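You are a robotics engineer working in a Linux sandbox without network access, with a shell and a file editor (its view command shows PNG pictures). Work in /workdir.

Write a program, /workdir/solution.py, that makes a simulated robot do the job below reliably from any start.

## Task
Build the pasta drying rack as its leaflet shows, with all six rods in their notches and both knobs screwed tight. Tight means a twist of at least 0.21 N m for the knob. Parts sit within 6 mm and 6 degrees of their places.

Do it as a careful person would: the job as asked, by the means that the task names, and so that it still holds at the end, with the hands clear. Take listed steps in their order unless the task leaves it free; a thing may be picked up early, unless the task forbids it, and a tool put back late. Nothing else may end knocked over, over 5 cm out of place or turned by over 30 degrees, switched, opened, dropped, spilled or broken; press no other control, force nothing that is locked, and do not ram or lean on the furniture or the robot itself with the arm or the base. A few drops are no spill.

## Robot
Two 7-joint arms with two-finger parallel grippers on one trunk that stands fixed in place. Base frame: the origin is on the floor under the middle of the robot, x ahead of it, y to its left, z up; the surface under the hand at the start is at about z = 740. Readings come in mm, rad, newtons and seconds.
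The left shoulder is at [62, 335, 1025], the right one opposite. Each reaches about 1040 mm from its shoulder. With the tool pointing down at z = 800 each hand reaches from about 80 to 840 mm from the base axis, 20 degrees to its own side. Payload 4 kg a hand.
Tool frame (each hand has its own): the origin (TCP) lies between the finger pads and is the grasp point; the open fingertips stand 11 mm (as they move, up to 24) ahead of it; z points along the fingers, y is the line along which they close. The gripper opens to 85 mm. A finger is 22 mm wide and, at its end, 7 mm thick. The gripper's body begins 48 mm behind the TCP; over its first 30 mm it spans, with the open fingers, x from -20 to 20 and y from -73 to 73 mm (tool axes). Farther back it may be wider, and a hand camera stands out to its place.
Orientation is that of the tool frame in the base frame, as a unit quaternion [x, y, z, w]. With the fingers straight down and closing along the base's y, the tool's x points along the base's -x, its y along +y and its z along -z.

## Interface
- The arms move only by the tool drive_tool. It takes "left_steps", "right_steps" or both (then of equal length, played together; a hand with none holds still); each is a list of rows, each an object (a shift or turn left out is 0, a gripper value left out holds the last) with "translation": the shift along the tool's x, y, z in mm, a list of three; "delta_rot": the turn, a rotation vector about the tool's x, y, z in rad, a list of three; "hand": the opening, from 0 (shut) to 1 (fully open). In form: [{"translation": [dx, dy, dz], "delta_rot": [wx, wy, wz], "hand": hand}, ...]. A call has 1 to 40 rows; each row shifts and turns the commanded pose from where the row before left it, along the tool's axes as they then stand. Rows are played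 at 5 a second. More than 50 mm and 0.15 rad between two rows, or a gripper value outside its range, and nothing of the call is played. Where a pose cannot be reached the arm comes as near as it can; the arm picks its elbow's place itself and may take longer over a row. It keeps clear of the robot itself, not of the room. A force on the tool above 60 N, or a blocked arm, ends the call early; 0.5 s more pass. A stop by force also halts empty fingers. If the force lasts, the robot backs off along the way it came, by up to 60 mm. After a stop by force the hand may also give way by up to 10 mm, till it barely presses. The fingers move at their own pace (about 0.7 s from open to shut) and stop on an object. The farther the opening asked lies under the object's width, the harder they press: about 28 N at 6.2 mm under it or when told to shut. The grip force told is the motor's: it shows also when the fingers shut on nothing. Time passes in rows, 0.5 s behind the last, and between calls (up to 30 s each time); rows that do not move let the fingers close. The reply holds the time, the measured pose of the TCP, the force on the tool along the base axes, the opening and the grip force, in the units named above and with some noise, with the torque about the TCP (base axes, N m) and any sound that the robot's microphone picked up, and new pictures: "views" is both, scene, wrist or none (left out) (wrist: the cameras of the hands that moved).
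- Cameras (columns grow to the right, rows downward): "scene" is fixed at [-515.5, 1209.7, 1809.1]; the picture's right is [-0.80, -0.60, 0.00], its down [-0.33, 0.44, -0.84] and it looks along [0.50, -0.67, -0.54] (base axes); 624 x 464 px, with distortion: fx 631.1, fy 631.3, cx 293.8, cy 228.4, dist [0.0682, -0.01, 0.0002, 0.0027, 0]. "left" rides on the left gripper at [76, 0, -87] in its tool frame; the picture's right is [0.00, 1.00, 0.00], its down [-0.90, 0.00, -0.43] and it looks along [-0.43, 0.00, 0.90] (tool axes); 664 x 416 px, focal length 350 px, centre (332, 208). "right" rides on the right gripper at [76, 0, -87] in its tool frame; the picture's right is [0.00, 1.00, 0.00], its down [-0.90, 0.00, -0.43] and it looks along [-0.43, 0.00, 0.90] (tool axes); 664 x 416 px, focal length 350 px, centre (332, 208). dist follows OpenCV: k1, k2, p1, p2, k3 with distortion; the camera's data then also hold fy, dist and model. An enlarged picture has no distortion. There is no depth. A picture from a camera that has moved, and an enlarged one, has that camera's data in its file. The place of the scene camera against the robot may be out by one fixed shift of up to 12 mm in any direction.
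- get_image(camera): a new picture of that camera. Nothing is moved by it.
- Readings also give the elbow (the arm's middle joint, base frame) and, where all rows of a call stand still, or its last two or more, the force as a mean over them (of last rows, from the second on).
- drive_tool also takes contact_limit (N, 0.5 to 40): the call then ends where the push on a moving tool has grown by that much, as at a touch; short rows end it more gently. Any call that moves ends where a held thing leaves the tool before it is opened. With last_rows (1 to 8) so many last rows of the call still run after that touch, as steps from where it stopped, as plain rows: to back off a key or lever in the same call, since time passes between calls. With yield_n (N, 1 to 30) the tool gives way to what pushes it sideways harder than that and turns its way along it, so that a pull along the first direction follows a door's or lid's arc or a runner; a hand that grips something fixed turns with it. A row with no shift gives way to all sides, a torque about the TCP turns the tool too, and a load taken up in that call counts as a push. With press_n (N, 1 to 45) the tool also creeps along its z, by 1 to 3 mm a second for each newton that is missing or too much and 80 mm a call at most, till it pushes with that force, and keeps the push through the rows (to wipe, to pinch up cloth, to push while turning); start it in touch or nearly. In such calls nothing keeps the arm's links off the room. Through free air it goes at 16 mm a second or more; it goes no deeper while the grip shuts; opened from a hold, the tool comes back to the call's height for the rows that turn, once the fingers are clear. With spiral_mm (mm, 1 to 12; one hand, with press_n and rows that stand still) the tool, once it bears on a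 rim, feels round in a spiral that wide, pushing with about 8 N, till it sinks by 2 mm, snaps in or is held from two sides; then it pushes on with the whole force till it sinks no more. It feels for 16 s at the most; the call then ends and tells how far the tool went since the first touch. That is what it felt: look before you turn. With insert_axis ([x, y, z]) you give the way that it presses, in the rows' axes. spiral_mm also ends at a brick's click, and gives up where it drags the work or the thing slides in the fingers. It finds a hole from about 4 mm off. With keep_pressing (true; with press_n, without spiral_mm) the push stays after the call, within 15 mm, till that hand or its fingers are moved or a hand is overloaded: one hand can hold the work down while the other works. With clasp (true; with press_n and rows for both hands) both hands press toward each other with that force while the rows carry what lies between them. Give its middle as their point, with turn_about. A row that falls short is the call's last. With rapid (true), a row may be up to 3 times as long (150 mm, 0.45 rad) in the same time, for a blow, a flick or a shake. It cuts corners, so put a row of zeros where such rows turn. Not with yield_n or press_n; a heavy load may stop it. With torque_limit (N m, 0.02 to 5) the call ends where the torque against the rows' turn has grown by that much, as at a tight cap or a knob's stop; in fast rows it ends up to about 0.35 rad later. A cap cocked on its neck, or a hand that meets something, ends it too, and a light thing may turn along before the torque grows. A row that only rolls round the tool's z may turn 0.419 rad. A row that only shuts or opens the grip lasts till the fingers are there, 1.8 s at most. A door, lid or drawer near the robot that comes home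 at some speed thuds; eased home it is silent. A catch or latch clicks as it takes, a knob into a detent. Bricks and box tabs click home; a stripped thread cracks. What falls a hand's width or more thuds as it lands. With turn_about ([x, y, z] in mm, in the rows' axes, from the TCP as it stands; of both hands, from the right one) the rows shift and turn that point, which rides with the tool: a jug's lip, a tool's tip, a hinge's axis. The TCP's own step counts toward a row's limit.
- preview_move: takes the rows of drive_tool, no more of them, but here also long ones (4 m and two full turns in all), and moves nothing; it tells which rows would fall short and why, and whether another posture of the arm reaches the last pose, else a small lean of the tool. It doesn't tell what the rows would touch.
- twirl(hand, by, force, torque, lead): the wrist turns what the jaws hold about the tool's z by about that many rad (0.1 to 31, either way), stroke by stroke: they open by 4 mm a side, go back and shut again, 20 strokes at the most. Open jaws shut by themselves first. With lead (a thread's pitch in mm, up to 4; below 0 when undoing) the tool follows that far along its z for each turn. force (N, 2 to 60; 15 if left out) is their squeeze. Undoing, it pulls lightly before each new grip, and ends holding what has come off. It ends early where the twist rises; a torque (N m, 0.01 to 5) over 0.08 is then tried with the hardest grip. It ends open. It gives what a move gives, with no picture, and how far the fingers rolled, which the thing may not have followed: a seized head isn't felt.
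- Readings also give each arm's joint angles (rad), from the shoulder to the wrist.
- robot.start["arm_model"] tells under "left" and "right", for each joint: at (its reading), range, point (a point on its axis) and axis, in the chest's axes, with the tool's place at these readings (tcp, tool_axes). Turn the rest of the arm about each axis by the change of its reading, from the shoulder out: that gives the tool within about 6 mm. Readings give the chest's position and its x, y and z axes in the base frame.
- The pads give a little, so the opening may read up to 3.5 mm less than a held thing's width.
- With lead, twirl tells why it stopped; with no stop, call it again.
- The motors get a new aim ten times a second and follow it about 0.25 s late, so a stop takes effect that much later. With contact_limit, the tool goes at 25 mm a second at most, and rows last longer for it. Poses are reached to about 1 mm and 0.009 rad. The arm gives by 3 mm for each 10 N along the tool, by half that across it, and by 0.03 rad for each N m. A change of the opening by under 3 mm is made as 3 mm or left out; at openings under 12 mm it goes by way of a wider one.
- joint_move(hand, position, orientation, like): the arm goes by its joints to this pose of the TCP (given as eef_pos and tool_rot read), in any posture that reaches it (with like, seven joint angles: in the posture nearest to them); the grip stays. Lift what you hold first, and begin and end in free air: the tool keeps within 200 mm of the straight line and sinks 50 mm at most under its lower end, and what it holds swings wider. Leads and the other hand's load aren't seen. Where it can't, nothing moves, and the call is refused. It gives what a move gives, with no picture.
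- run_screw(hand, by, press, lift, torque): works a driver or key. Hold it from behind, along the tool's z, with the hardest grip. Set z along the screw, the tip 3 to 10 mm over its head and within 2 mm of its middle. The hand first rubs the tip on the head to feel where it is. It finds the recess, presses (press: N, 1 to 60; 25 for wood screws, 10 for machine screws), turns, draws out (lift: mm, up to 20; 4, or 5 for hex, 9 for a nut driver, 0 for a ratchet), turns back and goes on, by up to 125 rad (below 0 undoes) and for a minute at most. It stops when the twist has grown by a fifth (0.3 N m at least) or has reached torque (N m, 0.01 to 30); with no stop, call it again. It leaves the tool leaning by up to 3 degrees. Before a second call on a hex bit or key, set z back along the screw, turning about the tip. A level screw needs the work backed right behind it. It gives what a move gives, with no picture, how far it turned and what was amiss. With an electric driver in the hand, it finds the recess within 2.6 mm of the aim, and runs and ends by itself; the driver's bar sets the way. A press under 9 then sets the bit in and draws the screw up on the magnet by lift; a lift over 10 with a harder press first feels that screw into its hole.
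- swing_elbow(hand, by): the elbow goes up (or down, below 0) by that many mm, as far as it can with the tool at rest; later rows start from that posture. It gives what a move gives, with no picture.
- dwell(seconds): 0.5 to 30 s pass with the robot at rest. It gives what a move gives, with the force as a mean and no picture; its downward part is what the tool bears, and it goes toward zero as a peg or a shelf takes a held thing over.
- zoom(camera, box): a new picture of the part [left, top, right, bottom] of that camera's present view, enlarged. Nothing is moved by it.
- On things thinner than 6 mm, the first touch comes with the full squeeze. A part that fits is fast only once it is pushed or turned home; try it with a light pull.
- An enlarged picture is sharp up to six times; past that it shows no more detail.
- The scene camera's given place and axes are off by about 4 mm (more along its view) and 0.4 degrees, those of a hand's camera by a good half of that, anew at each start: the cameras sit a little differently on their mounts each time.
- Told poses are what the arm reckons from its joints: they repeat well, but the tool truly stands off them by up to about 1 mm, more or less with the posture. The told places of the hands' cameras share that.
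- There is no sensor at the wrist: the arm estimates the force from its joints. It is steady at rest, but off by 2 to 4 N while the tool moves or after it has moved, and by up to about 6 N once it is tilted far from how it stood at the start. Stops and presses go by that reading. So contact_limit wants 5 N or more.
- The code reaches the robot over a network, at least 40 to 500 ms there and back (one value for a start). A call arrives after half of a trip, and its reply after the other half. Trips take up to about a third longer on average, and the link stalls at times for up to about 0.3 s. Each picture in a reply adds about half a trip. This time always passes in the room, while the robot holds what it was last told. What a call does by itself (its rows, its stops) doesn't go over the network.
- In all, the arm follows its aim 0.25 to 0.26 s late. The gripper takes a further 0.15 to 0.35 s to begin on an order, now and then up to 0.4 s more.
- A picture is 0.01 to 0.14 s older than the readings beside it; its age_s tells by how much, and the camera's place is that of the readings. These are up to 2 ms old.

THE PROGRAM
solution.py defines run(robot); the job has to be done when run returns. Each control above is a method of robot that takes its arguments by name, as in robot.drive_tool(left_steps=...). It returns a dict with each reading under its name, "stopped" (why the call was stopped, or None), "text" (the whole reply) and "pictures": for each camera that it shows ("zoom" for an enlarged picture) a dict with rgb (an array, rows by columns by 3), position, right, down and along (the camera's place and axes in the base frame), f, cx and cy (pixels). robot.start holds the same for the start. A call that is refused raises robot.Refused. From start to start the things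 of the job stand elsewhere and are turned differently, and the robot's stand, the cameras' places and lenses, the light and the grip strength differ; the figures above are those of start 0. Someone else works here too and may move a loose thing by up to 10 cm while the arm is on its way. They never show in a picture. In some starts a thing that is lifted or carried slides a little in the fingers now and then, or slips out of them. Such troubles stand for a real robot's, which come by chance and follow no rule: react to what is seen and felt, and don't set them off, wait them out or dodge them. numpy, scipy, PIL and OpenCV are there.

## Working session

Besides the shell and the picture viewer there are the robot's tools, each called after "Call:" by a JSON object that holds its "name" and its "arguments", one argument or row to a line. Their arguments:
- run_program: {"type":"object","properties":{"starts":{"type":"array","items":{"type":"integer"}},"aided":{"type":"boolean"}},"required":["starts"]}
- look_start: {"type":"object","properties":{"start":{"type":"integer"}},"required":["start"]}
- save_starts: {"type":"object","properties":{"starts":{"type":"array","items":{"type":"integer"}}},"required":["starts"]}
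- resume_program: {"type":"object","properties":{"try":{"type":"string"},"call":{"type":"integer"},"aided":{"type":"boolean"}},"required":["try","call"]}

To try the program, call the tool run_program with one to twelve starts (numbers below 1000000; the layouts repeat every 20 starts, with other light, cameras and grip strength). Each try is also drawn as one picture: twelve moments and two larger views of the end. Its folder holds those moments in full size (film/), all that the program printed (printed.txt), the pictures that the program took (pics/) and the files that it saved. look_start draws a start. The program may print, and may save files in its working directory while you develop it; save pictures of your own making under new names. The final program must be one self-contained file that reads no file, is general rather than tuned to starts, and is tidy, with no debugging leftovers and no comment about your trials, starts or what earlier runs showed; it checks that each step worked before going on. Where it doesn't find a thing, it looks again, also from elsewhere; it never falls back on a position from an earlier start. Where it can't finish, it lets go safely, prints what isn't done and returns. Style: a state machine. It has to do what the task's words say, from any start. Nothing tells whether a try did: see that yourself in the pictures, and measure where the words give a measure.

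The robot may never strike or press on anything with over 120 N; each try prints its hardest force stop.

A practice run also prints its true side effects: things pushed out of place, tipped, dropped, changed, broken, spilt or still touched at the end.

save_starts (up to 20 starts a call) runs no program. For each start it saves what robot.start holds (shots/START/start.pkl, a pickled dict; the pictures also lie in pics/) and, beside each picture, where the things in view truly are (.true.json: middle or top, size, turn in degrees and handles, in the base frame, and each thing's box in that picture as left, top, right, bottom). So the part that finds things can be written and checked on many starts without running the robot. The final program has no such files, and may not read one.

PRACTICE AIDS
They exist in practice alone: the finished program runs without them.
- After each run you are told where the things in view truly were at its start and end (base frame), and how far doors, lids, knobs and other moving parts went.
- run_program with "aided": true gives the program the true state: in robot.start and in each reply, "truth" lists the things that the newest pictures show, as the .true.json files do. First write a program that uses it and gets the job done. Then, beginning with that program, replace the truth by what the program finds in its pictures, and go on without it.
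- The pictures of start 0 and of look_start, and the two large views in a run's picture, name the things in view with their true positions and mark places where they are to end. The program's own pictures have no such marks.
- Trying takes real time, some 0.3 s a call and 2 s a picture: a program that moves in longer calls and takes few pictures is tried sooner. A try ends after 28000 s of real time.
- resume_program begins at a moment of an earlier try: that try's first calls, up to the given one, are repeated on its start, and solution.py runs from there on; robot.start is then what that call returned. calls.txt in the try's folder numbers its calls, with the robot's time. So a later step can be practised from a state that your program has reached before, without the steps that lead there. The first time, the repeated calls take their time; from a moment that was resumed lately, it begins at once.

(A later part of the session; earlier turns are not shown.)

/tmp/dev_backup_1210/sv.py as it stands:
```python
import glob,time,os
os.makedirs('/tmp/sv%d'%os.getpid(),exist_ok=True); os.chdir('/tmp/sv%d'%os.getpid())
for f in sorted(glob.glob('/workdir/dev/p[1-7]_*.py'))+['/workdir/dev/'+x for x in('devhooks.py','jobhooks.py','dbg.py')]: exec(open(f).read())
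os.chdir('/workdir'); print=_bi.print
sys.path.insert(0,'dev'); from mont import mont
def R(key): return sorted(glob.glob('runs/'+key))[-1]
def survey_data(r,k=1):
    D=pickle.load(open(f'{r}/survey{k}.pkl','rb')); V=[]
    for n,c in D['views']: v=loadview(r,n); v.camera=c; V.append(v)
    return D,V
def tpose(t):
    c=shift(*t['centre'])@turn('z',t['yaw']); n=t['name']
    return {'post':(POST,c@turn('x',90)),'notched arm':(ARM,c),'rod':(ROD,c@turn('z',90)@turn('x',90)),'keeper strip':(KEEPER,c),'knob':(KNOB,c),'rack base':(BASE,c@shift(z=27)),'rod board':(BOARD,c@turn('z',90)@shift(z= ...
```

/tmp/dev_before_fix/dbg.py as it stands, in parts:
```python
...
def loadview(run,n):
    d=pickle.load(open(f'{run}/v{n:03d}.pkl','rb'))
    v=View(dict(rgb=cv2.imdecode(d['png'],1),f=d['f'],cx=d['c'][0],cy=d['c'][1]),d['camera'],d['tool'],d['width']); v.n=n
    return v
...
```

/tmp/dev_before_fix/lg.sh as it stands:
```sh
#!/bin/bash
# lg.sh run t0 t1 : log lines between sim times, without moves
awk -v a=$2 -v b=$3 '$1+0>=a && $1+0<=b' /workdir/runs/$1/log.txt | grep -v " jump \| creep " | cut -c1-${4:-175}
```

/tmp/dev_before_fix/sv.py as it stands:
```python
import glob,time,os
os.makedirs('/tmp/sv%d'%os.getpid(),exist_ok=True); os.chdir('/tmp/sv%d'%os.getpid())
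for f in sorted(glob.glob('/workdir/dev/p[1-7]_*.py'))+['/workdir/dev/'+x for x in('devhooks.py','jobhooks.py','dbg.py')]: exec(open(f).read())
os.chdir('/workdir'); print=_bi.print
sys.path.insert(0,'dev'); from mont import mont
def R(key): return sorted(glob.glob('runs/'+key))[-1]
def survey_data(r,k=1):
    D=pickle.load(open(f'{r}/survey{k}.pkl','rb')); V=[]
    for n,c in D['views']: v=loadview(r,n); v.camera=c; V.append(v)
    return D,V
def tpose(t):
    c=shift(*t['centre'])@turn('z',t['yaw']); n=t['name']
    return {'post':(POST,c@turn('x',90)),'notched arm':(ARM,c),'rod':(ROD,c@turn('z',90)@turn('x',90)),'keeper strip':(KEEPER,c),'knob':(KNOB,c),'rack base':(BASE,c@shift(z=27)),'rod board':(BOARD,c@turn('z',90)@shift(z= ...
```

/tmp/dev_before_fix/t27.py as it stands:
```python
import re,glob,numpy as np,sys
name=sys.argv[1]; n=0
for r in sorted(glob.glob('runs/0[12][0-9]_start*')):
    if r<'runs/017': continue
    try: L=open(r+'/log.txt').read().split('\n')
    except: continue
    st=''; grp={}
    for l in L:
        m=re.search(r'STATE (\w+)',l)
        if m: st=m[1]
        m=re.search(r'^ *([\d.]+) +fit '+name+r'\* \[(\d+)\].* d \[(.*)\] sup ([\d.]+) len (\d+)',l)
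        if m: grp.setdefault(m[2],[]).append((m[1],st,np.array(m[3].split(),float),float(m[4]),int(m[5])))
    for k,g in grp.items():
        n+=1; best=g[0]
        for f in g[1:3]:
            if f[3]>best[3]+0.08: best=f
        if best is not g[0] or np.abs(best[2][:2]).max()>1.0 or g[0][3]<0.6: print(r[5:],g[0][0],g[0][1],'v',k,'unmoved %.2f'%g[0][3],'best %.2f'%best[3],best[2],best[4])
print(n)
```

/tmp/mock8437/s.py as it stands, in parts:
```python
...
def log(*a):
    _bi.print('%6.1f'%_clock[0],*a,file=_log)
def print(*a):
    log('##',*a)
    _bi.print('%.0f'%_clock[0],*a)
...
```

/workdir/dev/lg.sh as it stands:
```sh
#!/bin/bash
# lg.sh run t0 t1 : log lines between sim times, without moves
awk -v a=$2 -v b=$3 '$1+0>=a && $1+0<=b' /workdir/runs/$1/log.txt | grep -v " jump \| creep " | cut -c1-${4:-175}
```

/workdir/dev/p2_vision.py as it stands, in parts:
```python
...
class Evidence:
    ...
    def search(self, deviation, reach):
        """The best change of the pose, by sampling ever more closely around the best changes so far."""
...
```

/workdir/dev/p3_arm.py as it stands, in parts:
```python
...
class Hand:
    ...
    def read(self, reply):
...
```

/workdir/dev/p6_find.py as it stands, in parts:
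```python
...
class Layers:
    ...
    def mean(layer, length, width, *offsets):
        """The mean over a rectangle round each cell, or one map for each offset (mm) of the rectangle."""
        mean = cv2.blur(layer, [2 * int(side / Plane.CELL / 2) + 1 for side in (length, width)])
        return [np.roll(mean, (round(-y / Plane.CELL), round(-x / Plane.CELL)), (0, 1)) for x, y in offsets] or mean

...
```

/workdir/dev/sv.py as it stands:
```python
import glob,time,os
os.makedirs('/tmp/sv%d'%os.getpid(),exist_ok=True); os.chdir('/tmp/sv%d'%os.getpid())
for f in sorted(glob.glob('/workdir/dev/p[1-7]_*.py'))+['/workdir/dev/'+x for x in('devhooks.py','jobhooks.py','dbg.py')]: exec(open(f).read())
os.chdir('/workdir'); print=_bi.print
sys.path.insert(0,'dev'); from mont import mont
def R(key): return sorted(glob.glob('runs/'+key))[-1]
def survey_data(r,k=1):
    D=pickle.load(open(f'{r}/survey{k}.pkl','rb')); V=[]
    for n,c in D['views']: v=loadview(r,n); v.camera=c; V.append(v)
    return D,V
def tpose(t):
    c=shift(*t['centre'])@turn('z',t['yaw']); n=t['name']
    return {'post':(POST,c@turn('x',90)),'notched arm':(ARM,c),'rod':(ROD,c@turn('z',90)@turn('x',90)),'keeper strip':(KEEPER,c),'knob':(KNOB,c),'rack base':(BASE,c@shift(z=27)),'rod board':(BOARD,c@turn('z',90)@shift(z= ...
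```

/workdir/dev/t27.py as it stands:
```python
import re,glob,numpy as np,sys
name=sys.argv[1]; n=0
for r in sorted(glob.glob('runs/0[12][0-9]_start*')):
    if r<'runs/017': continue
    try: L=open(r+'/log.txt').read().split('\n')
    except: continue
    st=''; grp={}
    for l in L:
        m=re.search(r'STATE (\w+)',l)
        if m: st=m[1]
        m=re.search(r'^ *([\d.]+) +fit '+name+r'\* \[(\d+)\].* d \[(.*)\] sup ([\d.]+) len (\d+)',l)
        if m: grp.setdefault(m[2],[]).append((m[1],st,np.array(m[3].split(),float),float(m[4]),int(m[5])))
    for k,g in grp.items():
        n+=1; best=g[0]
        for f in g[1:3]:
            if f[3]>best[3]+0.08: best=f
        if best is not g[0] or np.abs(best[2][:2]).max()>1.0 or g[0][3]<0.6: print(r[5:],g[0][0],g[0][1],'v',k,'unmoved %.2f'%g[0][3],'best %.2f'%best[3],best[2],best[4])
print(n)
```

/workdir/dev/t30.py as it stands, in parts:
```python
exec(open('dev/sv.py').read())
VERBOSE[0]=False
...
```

```bash
cd /workdir; dev/lg.sh 023_start68 288 330 | cut -c1-400 ; grep ">>" runs/023_start68/log.txt | head; echo; dev/lg.sh 023_start73 1201 1302 | cut -c1-190;  dev/lg.sh 023_start73 1600 1618 | cut -c1-190
```

```text
 289.0    fit post* [31] [-28.0, 0.3, -2.3] [90.0, -0.2, -131.4] d [-0.05 0.02 0.00 0.02 -0.12 0.01] sup 0.94 len 126
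 289.0    fit post* [31] [-27.9, 0.3, -2.4] [90.0, -0.2, -131.3] d [-0.05 0.14 0.00 0.17 -0.13 0.01] sup 0.94 len 126
 289.0    fit post* [31] [-27.9, 0.3, -2.4] [90.0, -0.2, -131.3] d [-0.05 0.16 -0.00 0.19 -0.13 0.01] sup 0.94 len 126
 306.4    >> left the left tool went since the first touch: [-3.1, 0.0, -2.9]
 307.5    fit post* [32] [-27.9, 0.1, -2.3] [90.0, -0.2, -131.4] d [-0.12 0.02 0.00 0.01 -0.03 0.01] sup 0.91 len 126
 307.5    fit post* [32] [-27.7, 0.2, -2.6] [90.0, -0.2, -131.5] d [-0.12 0.36 -0.00 -0.10 -0.03 0.01] sup 0.91 len 126
 307.5    fit post* [32] [-26.7, 0.2, -3.7] [90.0, -0.2, -132.8] d [-0.11 1.95 -0.01 -1.32 -0.02 0.01] sup 0.91 len 125
 311.2   descended [[0.0, 0.22, 0.22]] dt 2.5
 313.0    STOP left stopped in row 6 (left hand): the force on the tool changed by as much as was asked; the commanded pose now lies on the row's line, as far along as th
 313.0   guarded left left [ 0.1 -0.1 32.3] F [ 2.3 -2.   2.7]
 314.1    fit post* [33] [-27.9, 0.1, -2.3] [90.0, -0.2, -131.4] d [-0.02 0.02 0.00 0.02 -0.00 0.00] sup 0.90 len 126
 314.1    fit post* [33] [-27.8, 0.1, -2.4] [90.0, -0.2, -131.3] d [-0.02 0.16 0.00 0.13 -0.00 0.00] sup 0.90 len 126
 314.1    fit post* [33] [-27.7, 0.1, -2.6] [90.0, -0.2, -131.4] d [-0.02 0.38 -0.00 -0.00 -0.00 0.00] sup 0.90 len 126
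 306.4    >> left the left tool went since the first touch: [-3.1, 0.0, -2.9]
 331.5    >> left the left tool went since the first touch: [-1.9, -4.6, -2.1]
 352.6    >> left heard: thud

1201.6 ## misfit check rod [1.8 0.2] [314.5 119.1 951.7] ([314.0, 118.0, 953.0], 69.0, 11)
1201.6    best rod [138, 139] [314.0, 118.6, 953.7] [-20.7, 0.2, 90.2] d [-0.26 2.00 0.70 0.26 0.10 -0.16] sup 0.92 len 626
1201.6    fit arm [138, 139] [363.4, -23.0, 948.7] [69.5, 0.2, 0.0] d [-0.50 0.01 0.07 0.00 0.00 -0.10] sup 0.81 len 113
1201.6    fit arm [138, 139] [444.5, 193.6, 949.1] [-110.1, -0.3, -0.1] d [0.04 -0.12 0.85 -0.15 -0.03 0.09] sup 0.86 len 799
1201.6 ## misfit check rod [0.8 0.2] [314.  118.6 953.7] ([314.0, 118.0, 953.0], 69.0, 11)
1201.6 STATE choose call 795
1201.6 STATE review call 795
1212.5    fit arm [140, 141] [363.3, -22.9, 948.9] [69.5, 0.2, -0.0] d [-0.35 0.02 -0.61 -0.05 -0.04 -0.10] sup 0.76 len 1812
1212.5    fit arm [140, 141] [444.6, 192.8, 948.3] [-110.4, 0.0, 0.2] d [0.31 0.35 -0.22 0.32 0.29 -0.27] sup 0.74 len 1896
1212.5    best rod [140, 141] [428.8, 77.5, 960.2] [-20.6, -0.0, 89.6] d [-2.17 6.59 -1.66 -0.36 0.05 0.02] sup 0.81 len 909
1212.5 ## misfit review rod [7.1 0.4] [428.8  77.5 960.2] ([431.0, 77.0, 953.0], 70.0, 11)
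1212.5    best rod [140, 141] [376.1, 92.6, 960.0] [-20.7, 0.3, 88.8] d [-0.75 6.46 2.57 -1.23 -0.01 -0.33] sup 0.75 len 961
1212.5 ## misfit review rod [7.  1.2] [376.1  92.6 960. ] ([378.0, 95.0, 953.0], 70.0, 11)
1212.5    best rod [140, 141] [459.4, 64.2, 959.7] [-20.3, 0.0, 90.5] d [-2.78 6.05 0.06 0.45 0.35 -0.00] sup 0.76 len 924
1212.5 ## misfit review rod [6.7 0.6] [459.4  64.2 959.7] ([462.0, 64.0, 953.0], 70.0, 11)
1212.5    best rod [140, 141] [346.1, 107.3, 959.3] [-20.5, -0.0, 90.0] d [-0.00 5.79 -0.64 0.00 0.17 0.01] sup 0.67 len 960
1212.5 ## misfit review rod [5.8 0.2] [346.1 107.3 959.3] ([346.0, 106.0, 953.0], 70.0, 11)
1212.5    best rod [140, 141] [490.0, 52.6, 960.7] [-20.5, -0.4, 90.0] d [-4.12 7.00 0.27 0.04 0.17 0.41] sup 0.80 len 926
1212.5 ## misfit review rod [8.1 0.2] [490.   52.6 960.7] ([494.0, 52.0, 953.0], 70.0, 11)
1212.5    best rod [140, 141] [314.8, 118.0, 961.9] [-20.6, 0.1, 89.0] d [0.94 8.52 0.18 -0.96 0.08 -0.07] sup 0.78 len 957
1212.5 ## misfit review rod [8.6 1. ] [314.8 118.  961.9] ([314.0, 118.0, 953.0], 69.0, 11)
1212.5 STATE choose call 803
1229.0    best rod [142, 143, 144] [434.1, 85.8, 952.5] [-20.5, -20.8, 89.9] d [2.14 -7.66 1.29 0.27 0.01 20.74] sup 0.76 len 1342
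1241.7    best rod [145, 146, 147] [377.9, 94.3, 953.3] [-20.4, 1.0, 89.8] d [1.14 -6.62 -2.29 1.05 0.25 -0.63] sup 0.74 len 1412
1257.3    best rod [148, 149, 150] [462.0, 63.6, 953.3] [-20.5, -1.4, 89.8] d [2.61 -6.47 -0.19 -0.69 -0.22 1.37] sup 0.70 len 1374
1270.1    best rod [151, 152, 153] [345.8, 106.0, 953.8] [-20.4, 0.5, 89.8] d [0.15 -5.49 1.28 -0.20 0.06 -0.56] sup 0.84 len 1390
1286.5    best rod [154, 155, 156] [493.6, 51.5, 953.9] [-20.5, -2.1, 89.8] d [3.82 -6.89 -0.19 -0.25 -0.07 1.67] sup 0.83 len 1393
1301.0    best rod [157, 158, 159] [313.5, 117.7, 952.6] [-20.7, 2.4, 89.8] d [-1.15 -9.33 0.66 0.71 -0.09 -2.32] sup 0.79 len 1386
1301.0 ## misfit choose rod [11.4  0.1] [434.1  85.8 952.5] ([431.0, 77.0, 953.0], 70.0, 11)
1301.0 ## misfit choose rod [0.6 0.3] [377.9  94.3 953.3] ([378.0, 95.0, 953.0], 70.0, 11)
1301.0 STATE choose call 863
1301.0 ## misfit choose rod [11.4  0.1] [434.1  85.8 952.5] ([431.0, 77.0, 953.0], 70.0, 11)
1301.0 STATE approach call 863 rod right tilt 0/0 [313.5, 117.7, 952.6] [-20.7, 0.0, 89.8] -> [430.2, 75.2, 953.6] [-20.6, 0.0, 90.0]
1617.7    best base [186, 187, 188, 189, 190, 191, 192, 193, 194] [403.6, 85.8, 794.0] [69.5, 0.1, 0.0] d [-0.79 -0.26 0.02 0.03 0.08 -0.07] sup 0.66 len 9949
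1617.7    best base [186, 187, 188, 189, 190, 191, 192, 193, 194] [445.0, 642.2, 804.6] [2.0, 0.1, -0.2] d [2.97 2.24 10.58 -0.19 0.06 1.97] sup 0.31 len 4553
1617.7    best base [186, 187, 188, 189, 190, 191, 192, 193, 194] [355.9, 639.2, 787.4] [1.9, 0.1, 0.3] d [-8.13 1.24 -6.61 0.35 0.12 1.88] sup 0.26 len 5453
1617.7    best base [186, 187, 188, 189, 190, 191, 192, 193, 194] [403.6, 85.8, 794.0] [69.5, 0.1, 0.0] d [0.45 -0.77 0.02 0.03 0.07 0.55] sup 0.66 len 9913
1617.7    best base [186, 187, 188, 189, 190, 191, 192, 193, 194] [489.6, 643.9, 804.1] [2.0, 0.0, -0.4] d [-2.37 3.94 10.14 -0.42 0.03 1.96] sup 0.27 len 3981
1617.7    best rod [186, 187, 188, 189, 190, 191, 192, 193, 194] [378.3, 95.9, 951.3] [-20.9, -1.5, 90.0] d [0.85 -2.69 -0.63 0.03 -0.46 1.52] sup 0.64 len 1778
1617.7    best keeper [186, 187, 188, 189, 190, 191, 192, 193, 194] [494.1, -244.2, 762.3] [-5.3, -3.4, 0.3] d [0.49 0.19 -0.56 -0.08 -2.35 0.08] sup 0.79 len 3470
1617.7    best keeper [186, 187, 188, 189, 190, 191, 192, 193, 194] [493.8, -244.1, 762.5] [-5.4, -0.5, 0.2] d [-0.32 0.03 0.17 -0.03 -0.50 -0.05] sup 0.78 len 3457
1617.7    best keeper [186, 187, 188, 189, 190, 191, 192, 193, 194] [538.8, -248.6, 762.2] [-5.4, -2.4, 0.3] d [0.36 0.19 -0.20 -0.16 -1.26 0.05] sup 0.78 len 4293
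1617.7    best keeper [186, 187, 188, 189, 190, 191, 192, 193, 194] [538.7, -248.6, 762.2] [-5.4, -1.4, 0.3] d [-0.04 -0.03 -0.08 0.02 -1.44 0.01] sup 0.78 len 4291
1617.7    best rod [186, 187, 188, 189, 190, 191, 192, 193, 194] [434.2, 86.1, 951.4] [-20.2, -0.5, 91.5] d [-0.08 -1.10 -0.26 1.57 0.33 0.51] sup 0.71 len 1888
1617.7    best rod [186, 187, 188, 189, 190, 191, 192, 193, 194] [461.6, 63.7, 953.2] [-20.5, 0.2, 90.0] d [-0.40 -0.05 0.01 0.18 0.02 -0.20] sup 0.73 len 2091
1617.7    best rod [186, 187, 188, 189, 190, 191, 192, 193, 194] [345.5, 106.0, 954.1] [-20.1, -0.5, 90.2] d [0.30 0.31 1.33 0.52 0.31 0.23] sup 0.60 len 1931
1617.7    best rod [186, 187, 188, 189, 190, 191, 192, 193, 194] [493.5, 51.6, 952.9] [-20.5, 0.4, 89.8] d [-0.17 -1.01 -0.04 0.03 0.06 -0.43] sup 0.72 len 2006
1617.7    best rod [186, 187, 188, 189, 190, 191, 192, 193, 194] [317.3, 129.2, 953.3] [-20.7, 0.2, 90.7] d [0.06 3.07 -0.86 0.55 -0.16 -0.22] sup 0.67 len 1484
1617.7    best rod [186, 187, 188, 189, 190, 191, 192, 193, 194] [430.9, 77.5, 951.8] [-20.3, -0.5, 91.0] d [0.52 -2.24 -1.76 1.03 0.15 0.49] sup 0.72 len 1828
1617.7 FOUND 40s 5 built; 2 trays; base [403.6, 85.8, 794.0] [69.5, 0.0, 0.0]
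1617.7       knob [255.6, 402.4, 758.5] [0.0, 0.0, 0.0] err 2
1617.7       knob [281.1, 521.8, 761.5] [0.0, 0.0, 0.0] err 2
1617.7       keeper strip [493.8, -244.1, 762.5] [-5.4, -0.5, 0.2] err 1
1617.7       keeper strip [538.7, -248.6, 762.2] [-5.4, -1.4, 0.3] err 1
1617.7       rod [461.6, 63.7, 953.2] [-20.5, 0.2, 90.0] err 1
1617.7       rod [493.5, 51.6, 952.9] [-20.5, 0.4, 89.8] err 1
1617.7       rod [434.2, 86.1, 951.4] [-20.2, -0.5, 91.5] err 10
1617.7       rod [317.3, 129.2, 953.3] [-20.7, 0.2, 90.7] err 12
1617.7       rod [345.5, 106.1, 954.2] [-20.2, -1.9, 90.1] err 1
1617.7    best board [186, 187, 188, 189, 190, 191, 192, 193, 194] [405.4, -235.8, 748.8] [-5.4, 0.2, 0.4] d [2.30 -0.69 -1.21 0.40 0.15 0.58] sup 0.72 len 8123
1617.7    best board [186, 187, 188, 189, 190, 191, 192, 193, 194] [406.9, 428.1, 748.8] [1.9, 0.2, -0.3] d [1.64 -0.36 -1.19 -0.29 0.19 0.44] sup 0.66 len 9742
1617.7 STATE choose call 1174
1617.7 ## misfit choose rod [11.3  1.5] [434.2  86.1 951.4] ([431.0, 77.0, 953.0], 70.0, 11)
1617.7 STATE approach call 1174 rod right tilt 0/0 [317.3, 129.2, 953.3] [-20.7, -0.0, 90.7] -> [429.8, 76.0, 954.0] [-20.5, -0.0, 90.0]
```

```bash
cd /workdir; cat dev/ov.py; grep -c . /dev/null; grep -h ">> " runs/02[13]*/log.txt | grep -i "spiral\|feel\|sank\|drag" | cut -c1-260 | head -30; grep -h "STOP" runs/02[0-3]*/log.txt | grep -v "changed by as much\|torque" | cut -c1-260 | head -30
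```

```text
# usage: ov.py run cols scale n1 n2 ...  -> dev/m1.png with the fits drawn
import glob
for f in sorted(glob.glob('dev/p[1-6]_*.py'))+['dev/dbg.py']: exec(open(f).read())
sys.path.insert(0,'dev'); from mont import mont
run=sys.argv[1]; run=run if '/' in run else glob.glob('runs/'+run+'*')[0]
F=loadfits(run); ims=[]; ns=[int(a) for a in sys.argv[4:]]
for n in ns:
    v=loadview(run,n); items=[(SH[f[1]],v.tool@f[4] if f[7] else f[4]) for f in F if n in f[0] and f[1] in SH][-4:]
    ims.append(overlay(v,items,scale=float(sys.argv[3])))
mont(ims,'dev/m1.png',int(sys.argv[2]),1,ns)
0
 342.5    STOP left stopped in row 1 (left hand): it sank and bears again, or is held from two sides; the commanded pose is now the measured one
 248.5    STOP left stopped in row 1 (left hand): it sank and bears again, or is held from two sides; the commanded pose is now the measured one
 193.4    STOP left stopped in row 4 (left hand): the held thing left the tool; the commanded pose is now the measured one
 247.6    STOP left stopped in row 1 (left hand): it sank and bears again, or is held from two sides; the commanded pose is now the measured one
 329.1    STOP left stopped in row 1 (left hand): it sank and bears again, or is held from two sides; the commanded pose is now the measured one
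 247.8    STOP left stopped in row 1 (left hand): it sank and bears again, or is held from two sides; the commanded pose is now the measured one
 229.1    STOP left stopped in row 1 (left hand): it sank and bears again, or is held from two sides; the commanded pose is now the measured one
 298.7    STOP left stopped in row 1 (left hand): it sank and bears again, or is held from two sides; the commanded pose is now the measured one
1032.8    STOP left stopped in row 5 (left hand): the held thing left the tool; the commanded pose is now the measured one
 223.6    STOP left stopped in row 1 (left hand): it sank and bears again, or is held from two sides; the commanded pose is now the measured one
 253.1    STOP left stopped in row 1 (left hand): it sank and bears again, or is held from two sides; the commanded pose is now the measured one
 306.0    STOP left stopped in row 1 (left hand): it sank and bears again, or is held from two sides; the commanded pose is now the measured one
 415.7    STOP left stopped in row 1 (left hand): it sank and bears again, or is held from two sides; the commanded pose is now the measured one
 561.0    STOP left stopped (left hand): the held thing left the tool; the commanded pose is now the measured one
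1133.9    STOP left stopped (left hand): the held thing left the tool; the commanded pose is now the measured one
2112.1    STOP left stopped (left hand): the held thing left the tool; the commanded pose is now the measured one
1721.8    STOP left stopped (left hand): the held thing left the tool; the commanded pose is now the measured one
 335.3    STOP left stopped in row 1 (left hand): it sank and bears again, or is held from two sides; the commanded pose is now the measured one
1077.1    STOP right stopped (right hand): the held thing left the tool; the commanded pose is now the measured one
 236.9    STOP left stopped in row 1 (left hand): it sank and bears again, or is held from two sides; the commanded pose is now the measured one
 631.5    STOP left stopped in row 1 (left hand): it sank and bears again, or is held from two sides; the commanded pose is now the measured one
 494.9    STOP left stopped in row 1 (left hand): it sank and bears again, or is held from two sides; the commanded pose is now the measured one
 500.3    STOP left stopped in row 1 (left hand): it sank and bears again, or is held from two sides; the commanded pose is now the measured one
 268.9    STOP left stopped (left hand): the held thing left the tool; the commanded pose is now the measured one
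 456.9    STOP left stopped in row 5 (left hand): the held thing left the tool; the commanded pose is now the measured one
1040.6    STOP left stopped in row 5 (left hand): the held thing left the tool; the commanded pose is now the measured one
 325.7    STOP left stopped in row 1 (left hand): it sank and bears again, or is held from two sides; the commanded pose is now the measured one
 334.3    STOP left stopped in row 1 (left hand): it sank and bears again, or is held from two sides; the commanded pose is now the measured one
 306.3    STOP left stopped in row 1 (left hand): it sank and bears again, or is held from two sides; the commanded pose is now the measured one
```

```bash
cd /workdir; export OMP_NUM_THREADS=1; dev/lg.sh 023_start68 330 370 | cut -c1-220; python3 dev/ov.py 023_start68 3 0.9 27 28 30 31 34 35
```

```text
 331.5    >> left the left tool went since the first touch: [-1.9, -4.6, -2.1]
 332.6    fit post* [34] [-27.9, 0.1, -2.3] [89.9, -0.3, -131.4] d [-0.02 -0.01 0.00 -0.02 0.12 0.00] sup 0.93 len 119
 332.6    fit post* [34] [-27.8, 0.1, -2.5] [89.9, -0.3, -131.8] d [-0.02 0.21 -0.00 -0.43 0.13 0.00] sup 0.94 len 119
 332.6    fit post* [34] [-26.5, 0.1, -4.0] [89.9, -0.3, -133.8] d [-0.03 2.22 -0.01 -2.44 0.14 0.00] sup 0.92 len 117
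 339.7   descended [[0.11, 0.27, 1.02]] dt 5.9
 341.8    STOP left stopped in row 8 (left hand): the force on the tool changed by as much as was asked; the commanded pose now lies on the row's line, as far along as th
 341.8   guarded left left [ 0.4  0.1 29.9] F [ 0.4 -1.4  1.4]
 342.9    fit post* [35] [-27.9, 0.2, -2.3] [90.0, -0.2, -131.4] d [0.05 0.03 0.00 0.04 -0.12 -0.01] sup 0.94 len 119
 342.9    fit post* [35] [-27.7, 0.2, -2.6] [90.0, -0.2, -131.1] d [0.04 0.35 0.00 0.29 -0.13 -0.01] sup 0.95 len 120
 342.9    fit post* [35] [-27.4, 0.2, -2.9] [90.0, -0.2, -131.4] d [0.05 0.80 0.00 0.03 -0.13 -0.01] sup 0.95 len 119
 345.8 STATE check call 187
 349.3 ## misfit check post [27.9  0.3] [291.4 107.1 897.1] ([292.0, 105.0, 906.0], -154.0, 2)
 349.3    best post [36, 37] [292.8, 109.7, 897.1] [-154.0, -1.3, -0.4] d [-2.45 -1.67 -0.00 -0.67 -1.41 0.34] sup 0.23 len 577
 349.3    best post [36, 37] [292.4, 108.4, 868.9] [-153.8, -1.7, 0.8] d [-1.81 0.09 -0.34 0.77 -1.84 0.59] sup 0.24 len 583
 349.3 STATE choose call 192
 352.6    >> left heard: thud
 368.0    best post [38, 39, 40] [291.3, 102.0, 890.6] [114.2, 2.8, 179.0] d [-4.53 -2.26 -4.52 -0.89 -2.55 1.45] sup 0.18 len 1076
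 368.0 ## CHOOSE: no post is in sight that can be gripped and brought to its place
 368.0 STATE recover call 203
```

View /workdir/dev/m1.png

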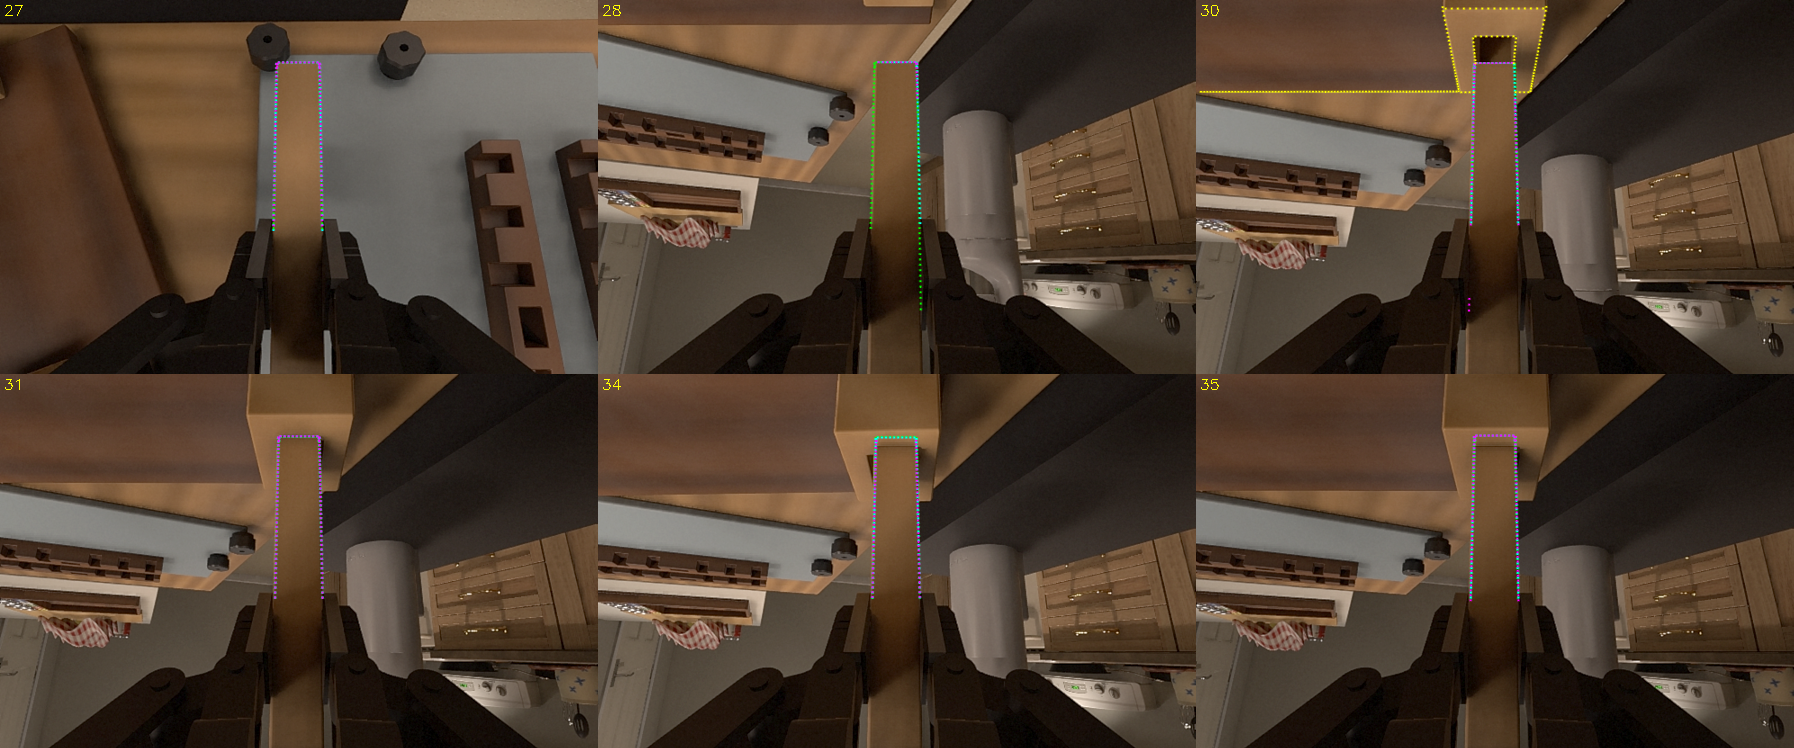

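```bash
cd /workdir; export OMP_NUM_THREADS=1; cat > dev/t31.py <<'EOF'
exec(open('dev/sv.py').read())
r=R('023*68'); ims=[]
for n in (18,19,21,27,28,29,30,31):
    v=loadview(r,n); ims.append(cv2.resize(v.rgb[55:135,292:372],None,fx=5,fy=5,interpolation=cv2.INTER_CUBIC))
    g=v.smooth.sum(2)
    def edge(p,off):
        d=np.abs(np.diff(p)); k=np.argmax(d[1:-1])+1; return off+k+1+0.5*(d[k-1]-d[k+1])/(d[k-1]-2*d[k]+d[k+1])
    print(n,v.rgb.shape,'end %.2f'%edge(g[60:80,315:345].mean(1),60),*['row%d %.2f %.2f'%(y,edge(g[y:y+20,298:314].mean(0),298),edge(g[y:y+20,350:364].mean(0),350)) for y in (80,140,210)])
cv2.imwrite('dev/m1.png',np.vstack([np.hstack(ims[:4]),np.hstack(ims[4:])])[...,::-1])
EOF
python3 dev/t31.py
```

```text
18 (416, 664, 3) end 71.85 row80 306.90 355.70 row140 305.72 355.03 row210 305.47 358.02
19 (416, 664, 3) end 71.83 row80 307.57 354.64 row140 306.10 355.64 row210 304.11 356.24
21 (416, 664, 3) end 71.36 row80 307.51 355.56 row140 306.09 355.48 row210 304.11 357.01
27 (416, 664, 3) end 60.96 row80 307.03 356.04 row140 305.38 357.10 row210 305.46 358.01
28 (416, 664, 3) end 68.94 row80 308.95 354.01 row140 307.84 354.36 row210 303.84 358.00
29 (416, 664, 3) end 69.98 row80 309.15 353.50 row140 305.43 354.34 row210 303.90 357.96
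30 (416, 664, 3) end 69.95 row80 308.90 355.97 row140 307.81 355.75 row210 306.04 358.05
31 (416, 664, 3) end 67.91 row80 309.13 355.73 row140 307.96 356.75 row210 306.03 357.98
```

View /workdir/dev/m1.png

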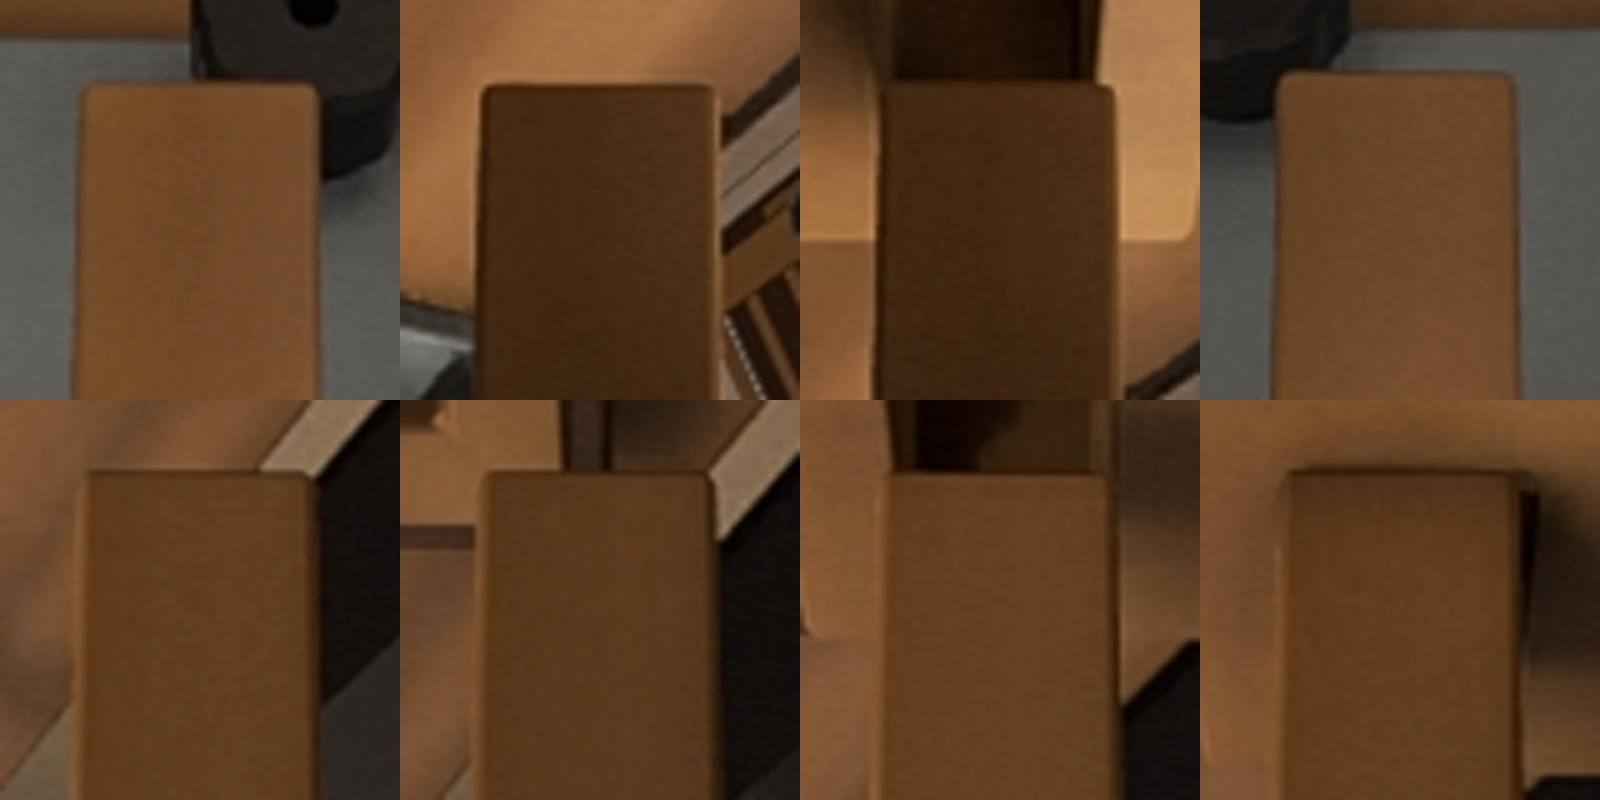

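```bash
cd /workdir; export OMP_NUM_THREADS=1; cat > dev/t32.py <<'EOF'
import re,glob,numpy as np,sys
name=sys.argv[1]
for r in sorted(glob.glob('runs/02[0-9]_start*')):
    if r<sys.argv[2]: continue
    L=open(r+'/log.txt').read().split('\n'); cur=None; st=''
    for l in L:
        m=re.search(r'STATE (\w+)',l)
        if m:
            st=m[1]
            if st in('approach','finish') and cur: print(r[5:],' '.join(cur)); cur=None
            m=re.search(r'^ *([\d.]+) STATE approach call \d+ '+name+r' (\w+) tilt (\S+).*-> \S+ \S+ \S+ \[(\S+),',l)
            if m: cur=[m[1],m[2][0],m[3],'yaw',m[4]]
        if cur is None: continue
        m=re.search(r'guarded \w+ left \[(.*?)\]',l)
        if m and st=='insert': cur.append('G%.0f'%float(m[1].split()[2]))
        m=re.search(r'first touch: \[(.*?)\]',l)
        if m: cur.append('S[%s]'%m[1].replace(' ',''))
        m=re.search(r'descended \[(.*)\] dt',l)
        if m and st=='insert': cur.append('d%.1f'%max(np.hypot(*p[:2]) for p in eval('['+m[1]+']')))
        if '## ' in l and 'misfit' not in l: cur.append('<'+l.split('## ')[1][:38]+'>')
EOF
python3 dev/t32.py post runs/020 | cut -c1-210; python3 dev/t27.py post | grep "^02" | cut -c1-140
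```

```text
020_start48 154.5 l 39/49 yaw 25.9 d0.3 G2
020_start48 258.0 l 40/50 yaw -154.4 d0.5 G37
020_start49 153.6 l 40/49 yaw 13.6 d0.6 G35
020_start49 256.5 l 40/49 yaw -166.4 d0.2 G35 S[-3.3,2.8,-0.5] <CHOOSE: no loose post is in sight> <CHOOSE: no loose post is in sight> <CHOOSE: no loose post is in sight> <CHOOSE: no loose post is in sight>
020_start50 132.5 l 39/49 yaw 87.7 <PICK: the post slipped out of the left>
020_start50 251.4 l 39/49 yaw 87.1 <ALIGN: the base is not where it was> <LAY_DOWN: a pose is out of the left ar> <LAY_DOWN: a pose is out of the left ar> <LAY_DOWN: a pose is out of the left ar> <LAY_DOWN: a p
020_start51 145.0 l 39/49 yaw 167.4 d0.3 G35
020_start51 256.6 l 40/49 yaw 167.3 d0.3 G36
020_start52 145.8 l 40/50 yaw 83.4 d0.8 G36 S[2.2,2.1,-2.0]
020_start52 262.4 l 44/44 yaw -96.0 d0.4 G4
020_start53 152.1 l 40/49 yaw 69.9 d0.3 G22 <CHECK: the base is not where it was>
020_start53 335.7 l 49/39 yaw -110.3 d0.9 G3
020_start54 145.5 l 39/50 yaw 2.3 d0.3 G38
020_start54 237.0 l 40/49 yaw -178.0 d0.2 G37
020_start55 131.2 l 40/49 yaw 163.4 d0.4 G35
020_start55 231.1 l 39/50 yaw 163.5 d0.2 G2
021_start56 145.6 l 40/50 yaw 30.4 d0.4 G34 d0.4 G17 S[-3.6,-0.3,-8.8] d0.2 G18 d0.1 G1
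021_start56 336.2 l 40/50 yaw -149.9 d0.4 G34
021_start57 163.3 l 40/49 yaw 88.1 d0.2 G2
021_start57 274.4 l 45/45 yaw -91.9 d0.7 G3
021_start58 139.4 l 30/59 yaw 179.9 d1.0 G37 S[-9.2,-0.3,-0.3] <CHECK: the base is not where it was>
021_start58 335.9 l 30/60 yaw -1.1 d0.4 G2
021_start59 139.6 l 40/49 yaw 174.5 d1.0 G2
021_start59 246.9 l 40/50 yaw -5.7 d0.1 G4
021_start60 147.6 l 40/49 yaw 13.9 d0.1 G2
021_start60 253.6 l 44/45 yaw -166.2 d0.8 G35 S[-0.6,-3.8,-0.6]
021_start61 141.5 l 40/50 yaw 92.2 d0.4 G3
021_start61 239.2 l 39/49 yaw -87.4 d1.0 G3
021_start62 142.1 l 44/45 yaw -104.5 d0.2 G3
021_start62 242.9 l 45/45 yaw -105.1 d0.8 G3
021_start63 134.1 l 40/49 yaw 96.0 d1.0 G2
021_start63 234.8 l 44/45 yaw -83.9 d0.3 G3
021_start64 161.2 l 40/49 yaw 163.5 d0.3 G2
021_start64 270.9 l 40/49 yaw 163.0 d1.5 G4
021_start65 146.6 l 40/50 yaw 16.8 d0.2 G2
021_start65 251.8 l 40/49 yaw -163.2 d0.5 G35
021_start66 137.7 l 40/49 yaw 29.3 d0.0 G38
021_start66 245.2 l 40/50 yaw -151.3 <PICK: the fingers missed the post>
021_start66 345.4 l 39/50 yaw -151.0 d0.5 G44 S[0.2,0.8,-0.2] d0.2 G44 S[0.2,0.6,-0.1] d0.3 G44 S[0.3,0.4,-0.6] d0.3 G44 S[-0.3,-0.5,-0.2] d0.2 G44 S[-1.4,-0.1,-0.4] d0.4 G44 d0.7 G22 S[0.4,1.6,-2.9] d0.6 G23 S
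021_start67 146.9 l 40/49 yaw 85.7 d0.6 G2
021_start67 265.1 l 45/44 yaw -93.8 d0.2 G2
023_start68 134.7 l 40/50 yaw 25.8 d0.4 G2
023_start68 227.0 l 39/50 yaw -154.3 d0.5 G35 S[-3.1,0.0,-2.9] d0.2 G32 S[-1.9,-4.6,-2.1] d0.3 G30 <CHOOSE: no post is in sight that can b> <CHOOSE: no post is in sight that can b> <CHOOSE: no post is in sight 
023_start69 170.9 l 40/50 yaw 13.7 <PICK: the fingers met something on the>
023_start69 297.6 l 40/50 yaw 13.7 d0.4 G2
023_start69 413.4 l 39/49 yaw -166.4 d0.4 G35
023_start70 141.7 l 39/50 yaw 87.5 d0.2 G2
023_start70 251.3 l 44/45 yaw -92.1 <ALIGN: the post has slid too far in th>
023_start70 398.4 l 44/45 yaw -92.7 d0.3 G35
023_start71 132.4 l 39/50 yaw 167.2 d0.6 G5
023_start71 232.6 l 40/49 yaw 167.4 d0.1 G2
023_start72 156.9 l 39/50 yaw 83.3 <PICK: the fingers met something on the>
023_start72 276.5 l 40/50 yaw 83.4 d1.0 G2
023_start72 379.8 l 19/20 yaw 0.0
023_start72 429.1 r 40/49 yaw 83.6 d0.1 G2
023_start73 143.2 l 40/50 yaw 69.6 d1.1 G3
023_start73 243.9 l 50/39 yaw -110.4 <ALIGN: the post slipped out of the lef>
023_start73 334.8 l 49/40 yaw -110.4 d1.0 G3
023_start74 151.8 l 40/50 yaw 2.2 d1.1 G1
023_start74 253.4 l 40/50 yaw -177.5 d0.7 G36
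023_start75 149.7 l 39/50 yaw 163.3 d0.3 G2
023_start75 256.5 l 40/49 yaw 163.5 d0.7 G36
023_start77 150.0 l 39/50 yaw 87.9 d0.3 G3
023_start77 254.5 l 45/45 yaw -92.0 d0.2 G2
023_start78 146.1 l 30/60 yaw 180.0 d0.2 G1
023_start78 252.8 l 29/59 yaw 0.3 d0.2 G2
023_start80 160.2 l 40/50 yaw 13.9 d0.1 G2
023_start80 281.1 l 45/44 yaw -166.0 d0.5 G36 S[-5.1,-6.5,-0.2] <CHECK: the base is not where it was>
023_start86 138.3 l 40/50 yaw 29.3 d0.1 G2
023_start86 241.1 l 39/50 yaw -150.8 d0.7 G35
020_start50 318.6 pick v 27 unmoved 0.87 best 0.96 [ 0.09  0.41  0.98  1.12 -0.15 -0.01] 151
020_start50 333.3 align v 28 unmoved 0.45 best 0.80 [ -0.3   17.06 -13.26 -23.01  -0.19   0.05] 164
020_start53 227.5 align v 19 unmoved 0.80 best 0.95 [-1.000e-02 -1.850e+00 -1.099e+01  1.160e+00  1.100e-01  1.000e-02] 174
020_start53 249.2 insert v 22 unmoved 0.83 best 0.92 [ 0.01 -1.46 -0.   -0.93  0.01 -0.  ] 77
020_start54 214.1 align v 19 unmoved 0.67 best 0.91 [ 0.000e+00 -5.500e-01 -2.431e+01  2.990e+00  3.900e-01  2.000e-02] 196
021_start56 230.4 align v 21 unmoved 0.87 best 0.97 [-0.15 -5.3  -0.79  2.74 -0.09  0.02] 150
021_start56 272.7 insert v 24 unmoved 0.82 best 0.90 [ 0.24  4.36  0.01 -1.34 -0.16 -0.03] 100
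021_start56 382.2 align v 34 unmoved 0.83 best 0.91 [ 0.43 -1.48 -3.18 -1.55  0.01 -0.06] 156
021_start56 417.0 insert v 38 unmoved 0.74 best 0.89 [-0.27  3.66 -0.    1.18  0.06  0.03] 69
021_start57 349.0 insert v 31 unmoved 0.86 best 0.96 [-0.02  2.7  -0.   -0.79  0.03  0.  ] 68
021_start59 282.1 pick v 27 unmoved 0.85 best 0.98 [ 0.18  1.05  1.45  1.19 -0.06 -0.02] 151
021_start64 305.9 pick v 27 unmoved 0.86 best 0.96 [ 0.15  0.65  1.45  1.16  0.05 -0.02] 163
021_start66 207.5 align v 19 unmoved 0.65 best 0.86 [ 0.18  1.15 -3.92  1.57 -0.11 -0.01] 191
021_start66 973.5 lay_down v 78 unmoved 0.36 best 0.36 [ 0.1  -0.02 -0.13 -0.02 -0.44 -0.01] 178
023_start68 270.9 align v 28 unmoved 0.75 best 0.89 [ 0.18 -1.73 -3.42 -1.68 -0.01 -0.02] 156
023_start70 289.7 pick v 27 unmoved 0.72 best 0.83 [ 0.18  0.94 -7.    2.5  -0.22 -0.04] 170
023_start70 315.9 lay_down v 29 unmoved 0.79 best 0.96 [-7.000e-02  1.790e+00  1.045e+01 -1.810e+00 -1.100e-01  1.000e-02] 146
023_start74 298.0 align v 28 unmoved 0.85 best 0.94 [-0.05 -4.19 -2.23  0.57 -0.25  0.01] 179
```

```bash
cd /workdir; ls; wc -l dev/p*_*.py; cat dev/build.sh
```

```text
__pycache__
dev
pics
runs
shots
solution.py
start0
   301 dev/p1_geometry.py
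   183 dev/p2_vision.py
   280 dev/p3_arm.py
   174 dev/p4_parts.py
   431 dev/p5_plan.py
   433 dev/p6_find.py
   474 dev/p7_job.py
  2276 total
#!/bin/bash
# build.sh [exp file]: dev build with hooks; no argument: dev build of the job; "final": clean build
cd /workdir
if [ "$1" = final ]; then cat dev/p[0-9]_*.py > solution.py
elif [ -n "$1" ]; then cat dev/p[0-4]_*.py dev/devhooks.py $1 > solution.py
else cat dev/p[0-9]_*.py dev/devhooks.py dev/jobhooks.py > solution.py; fi
python3 -m py_compile solution.py
```

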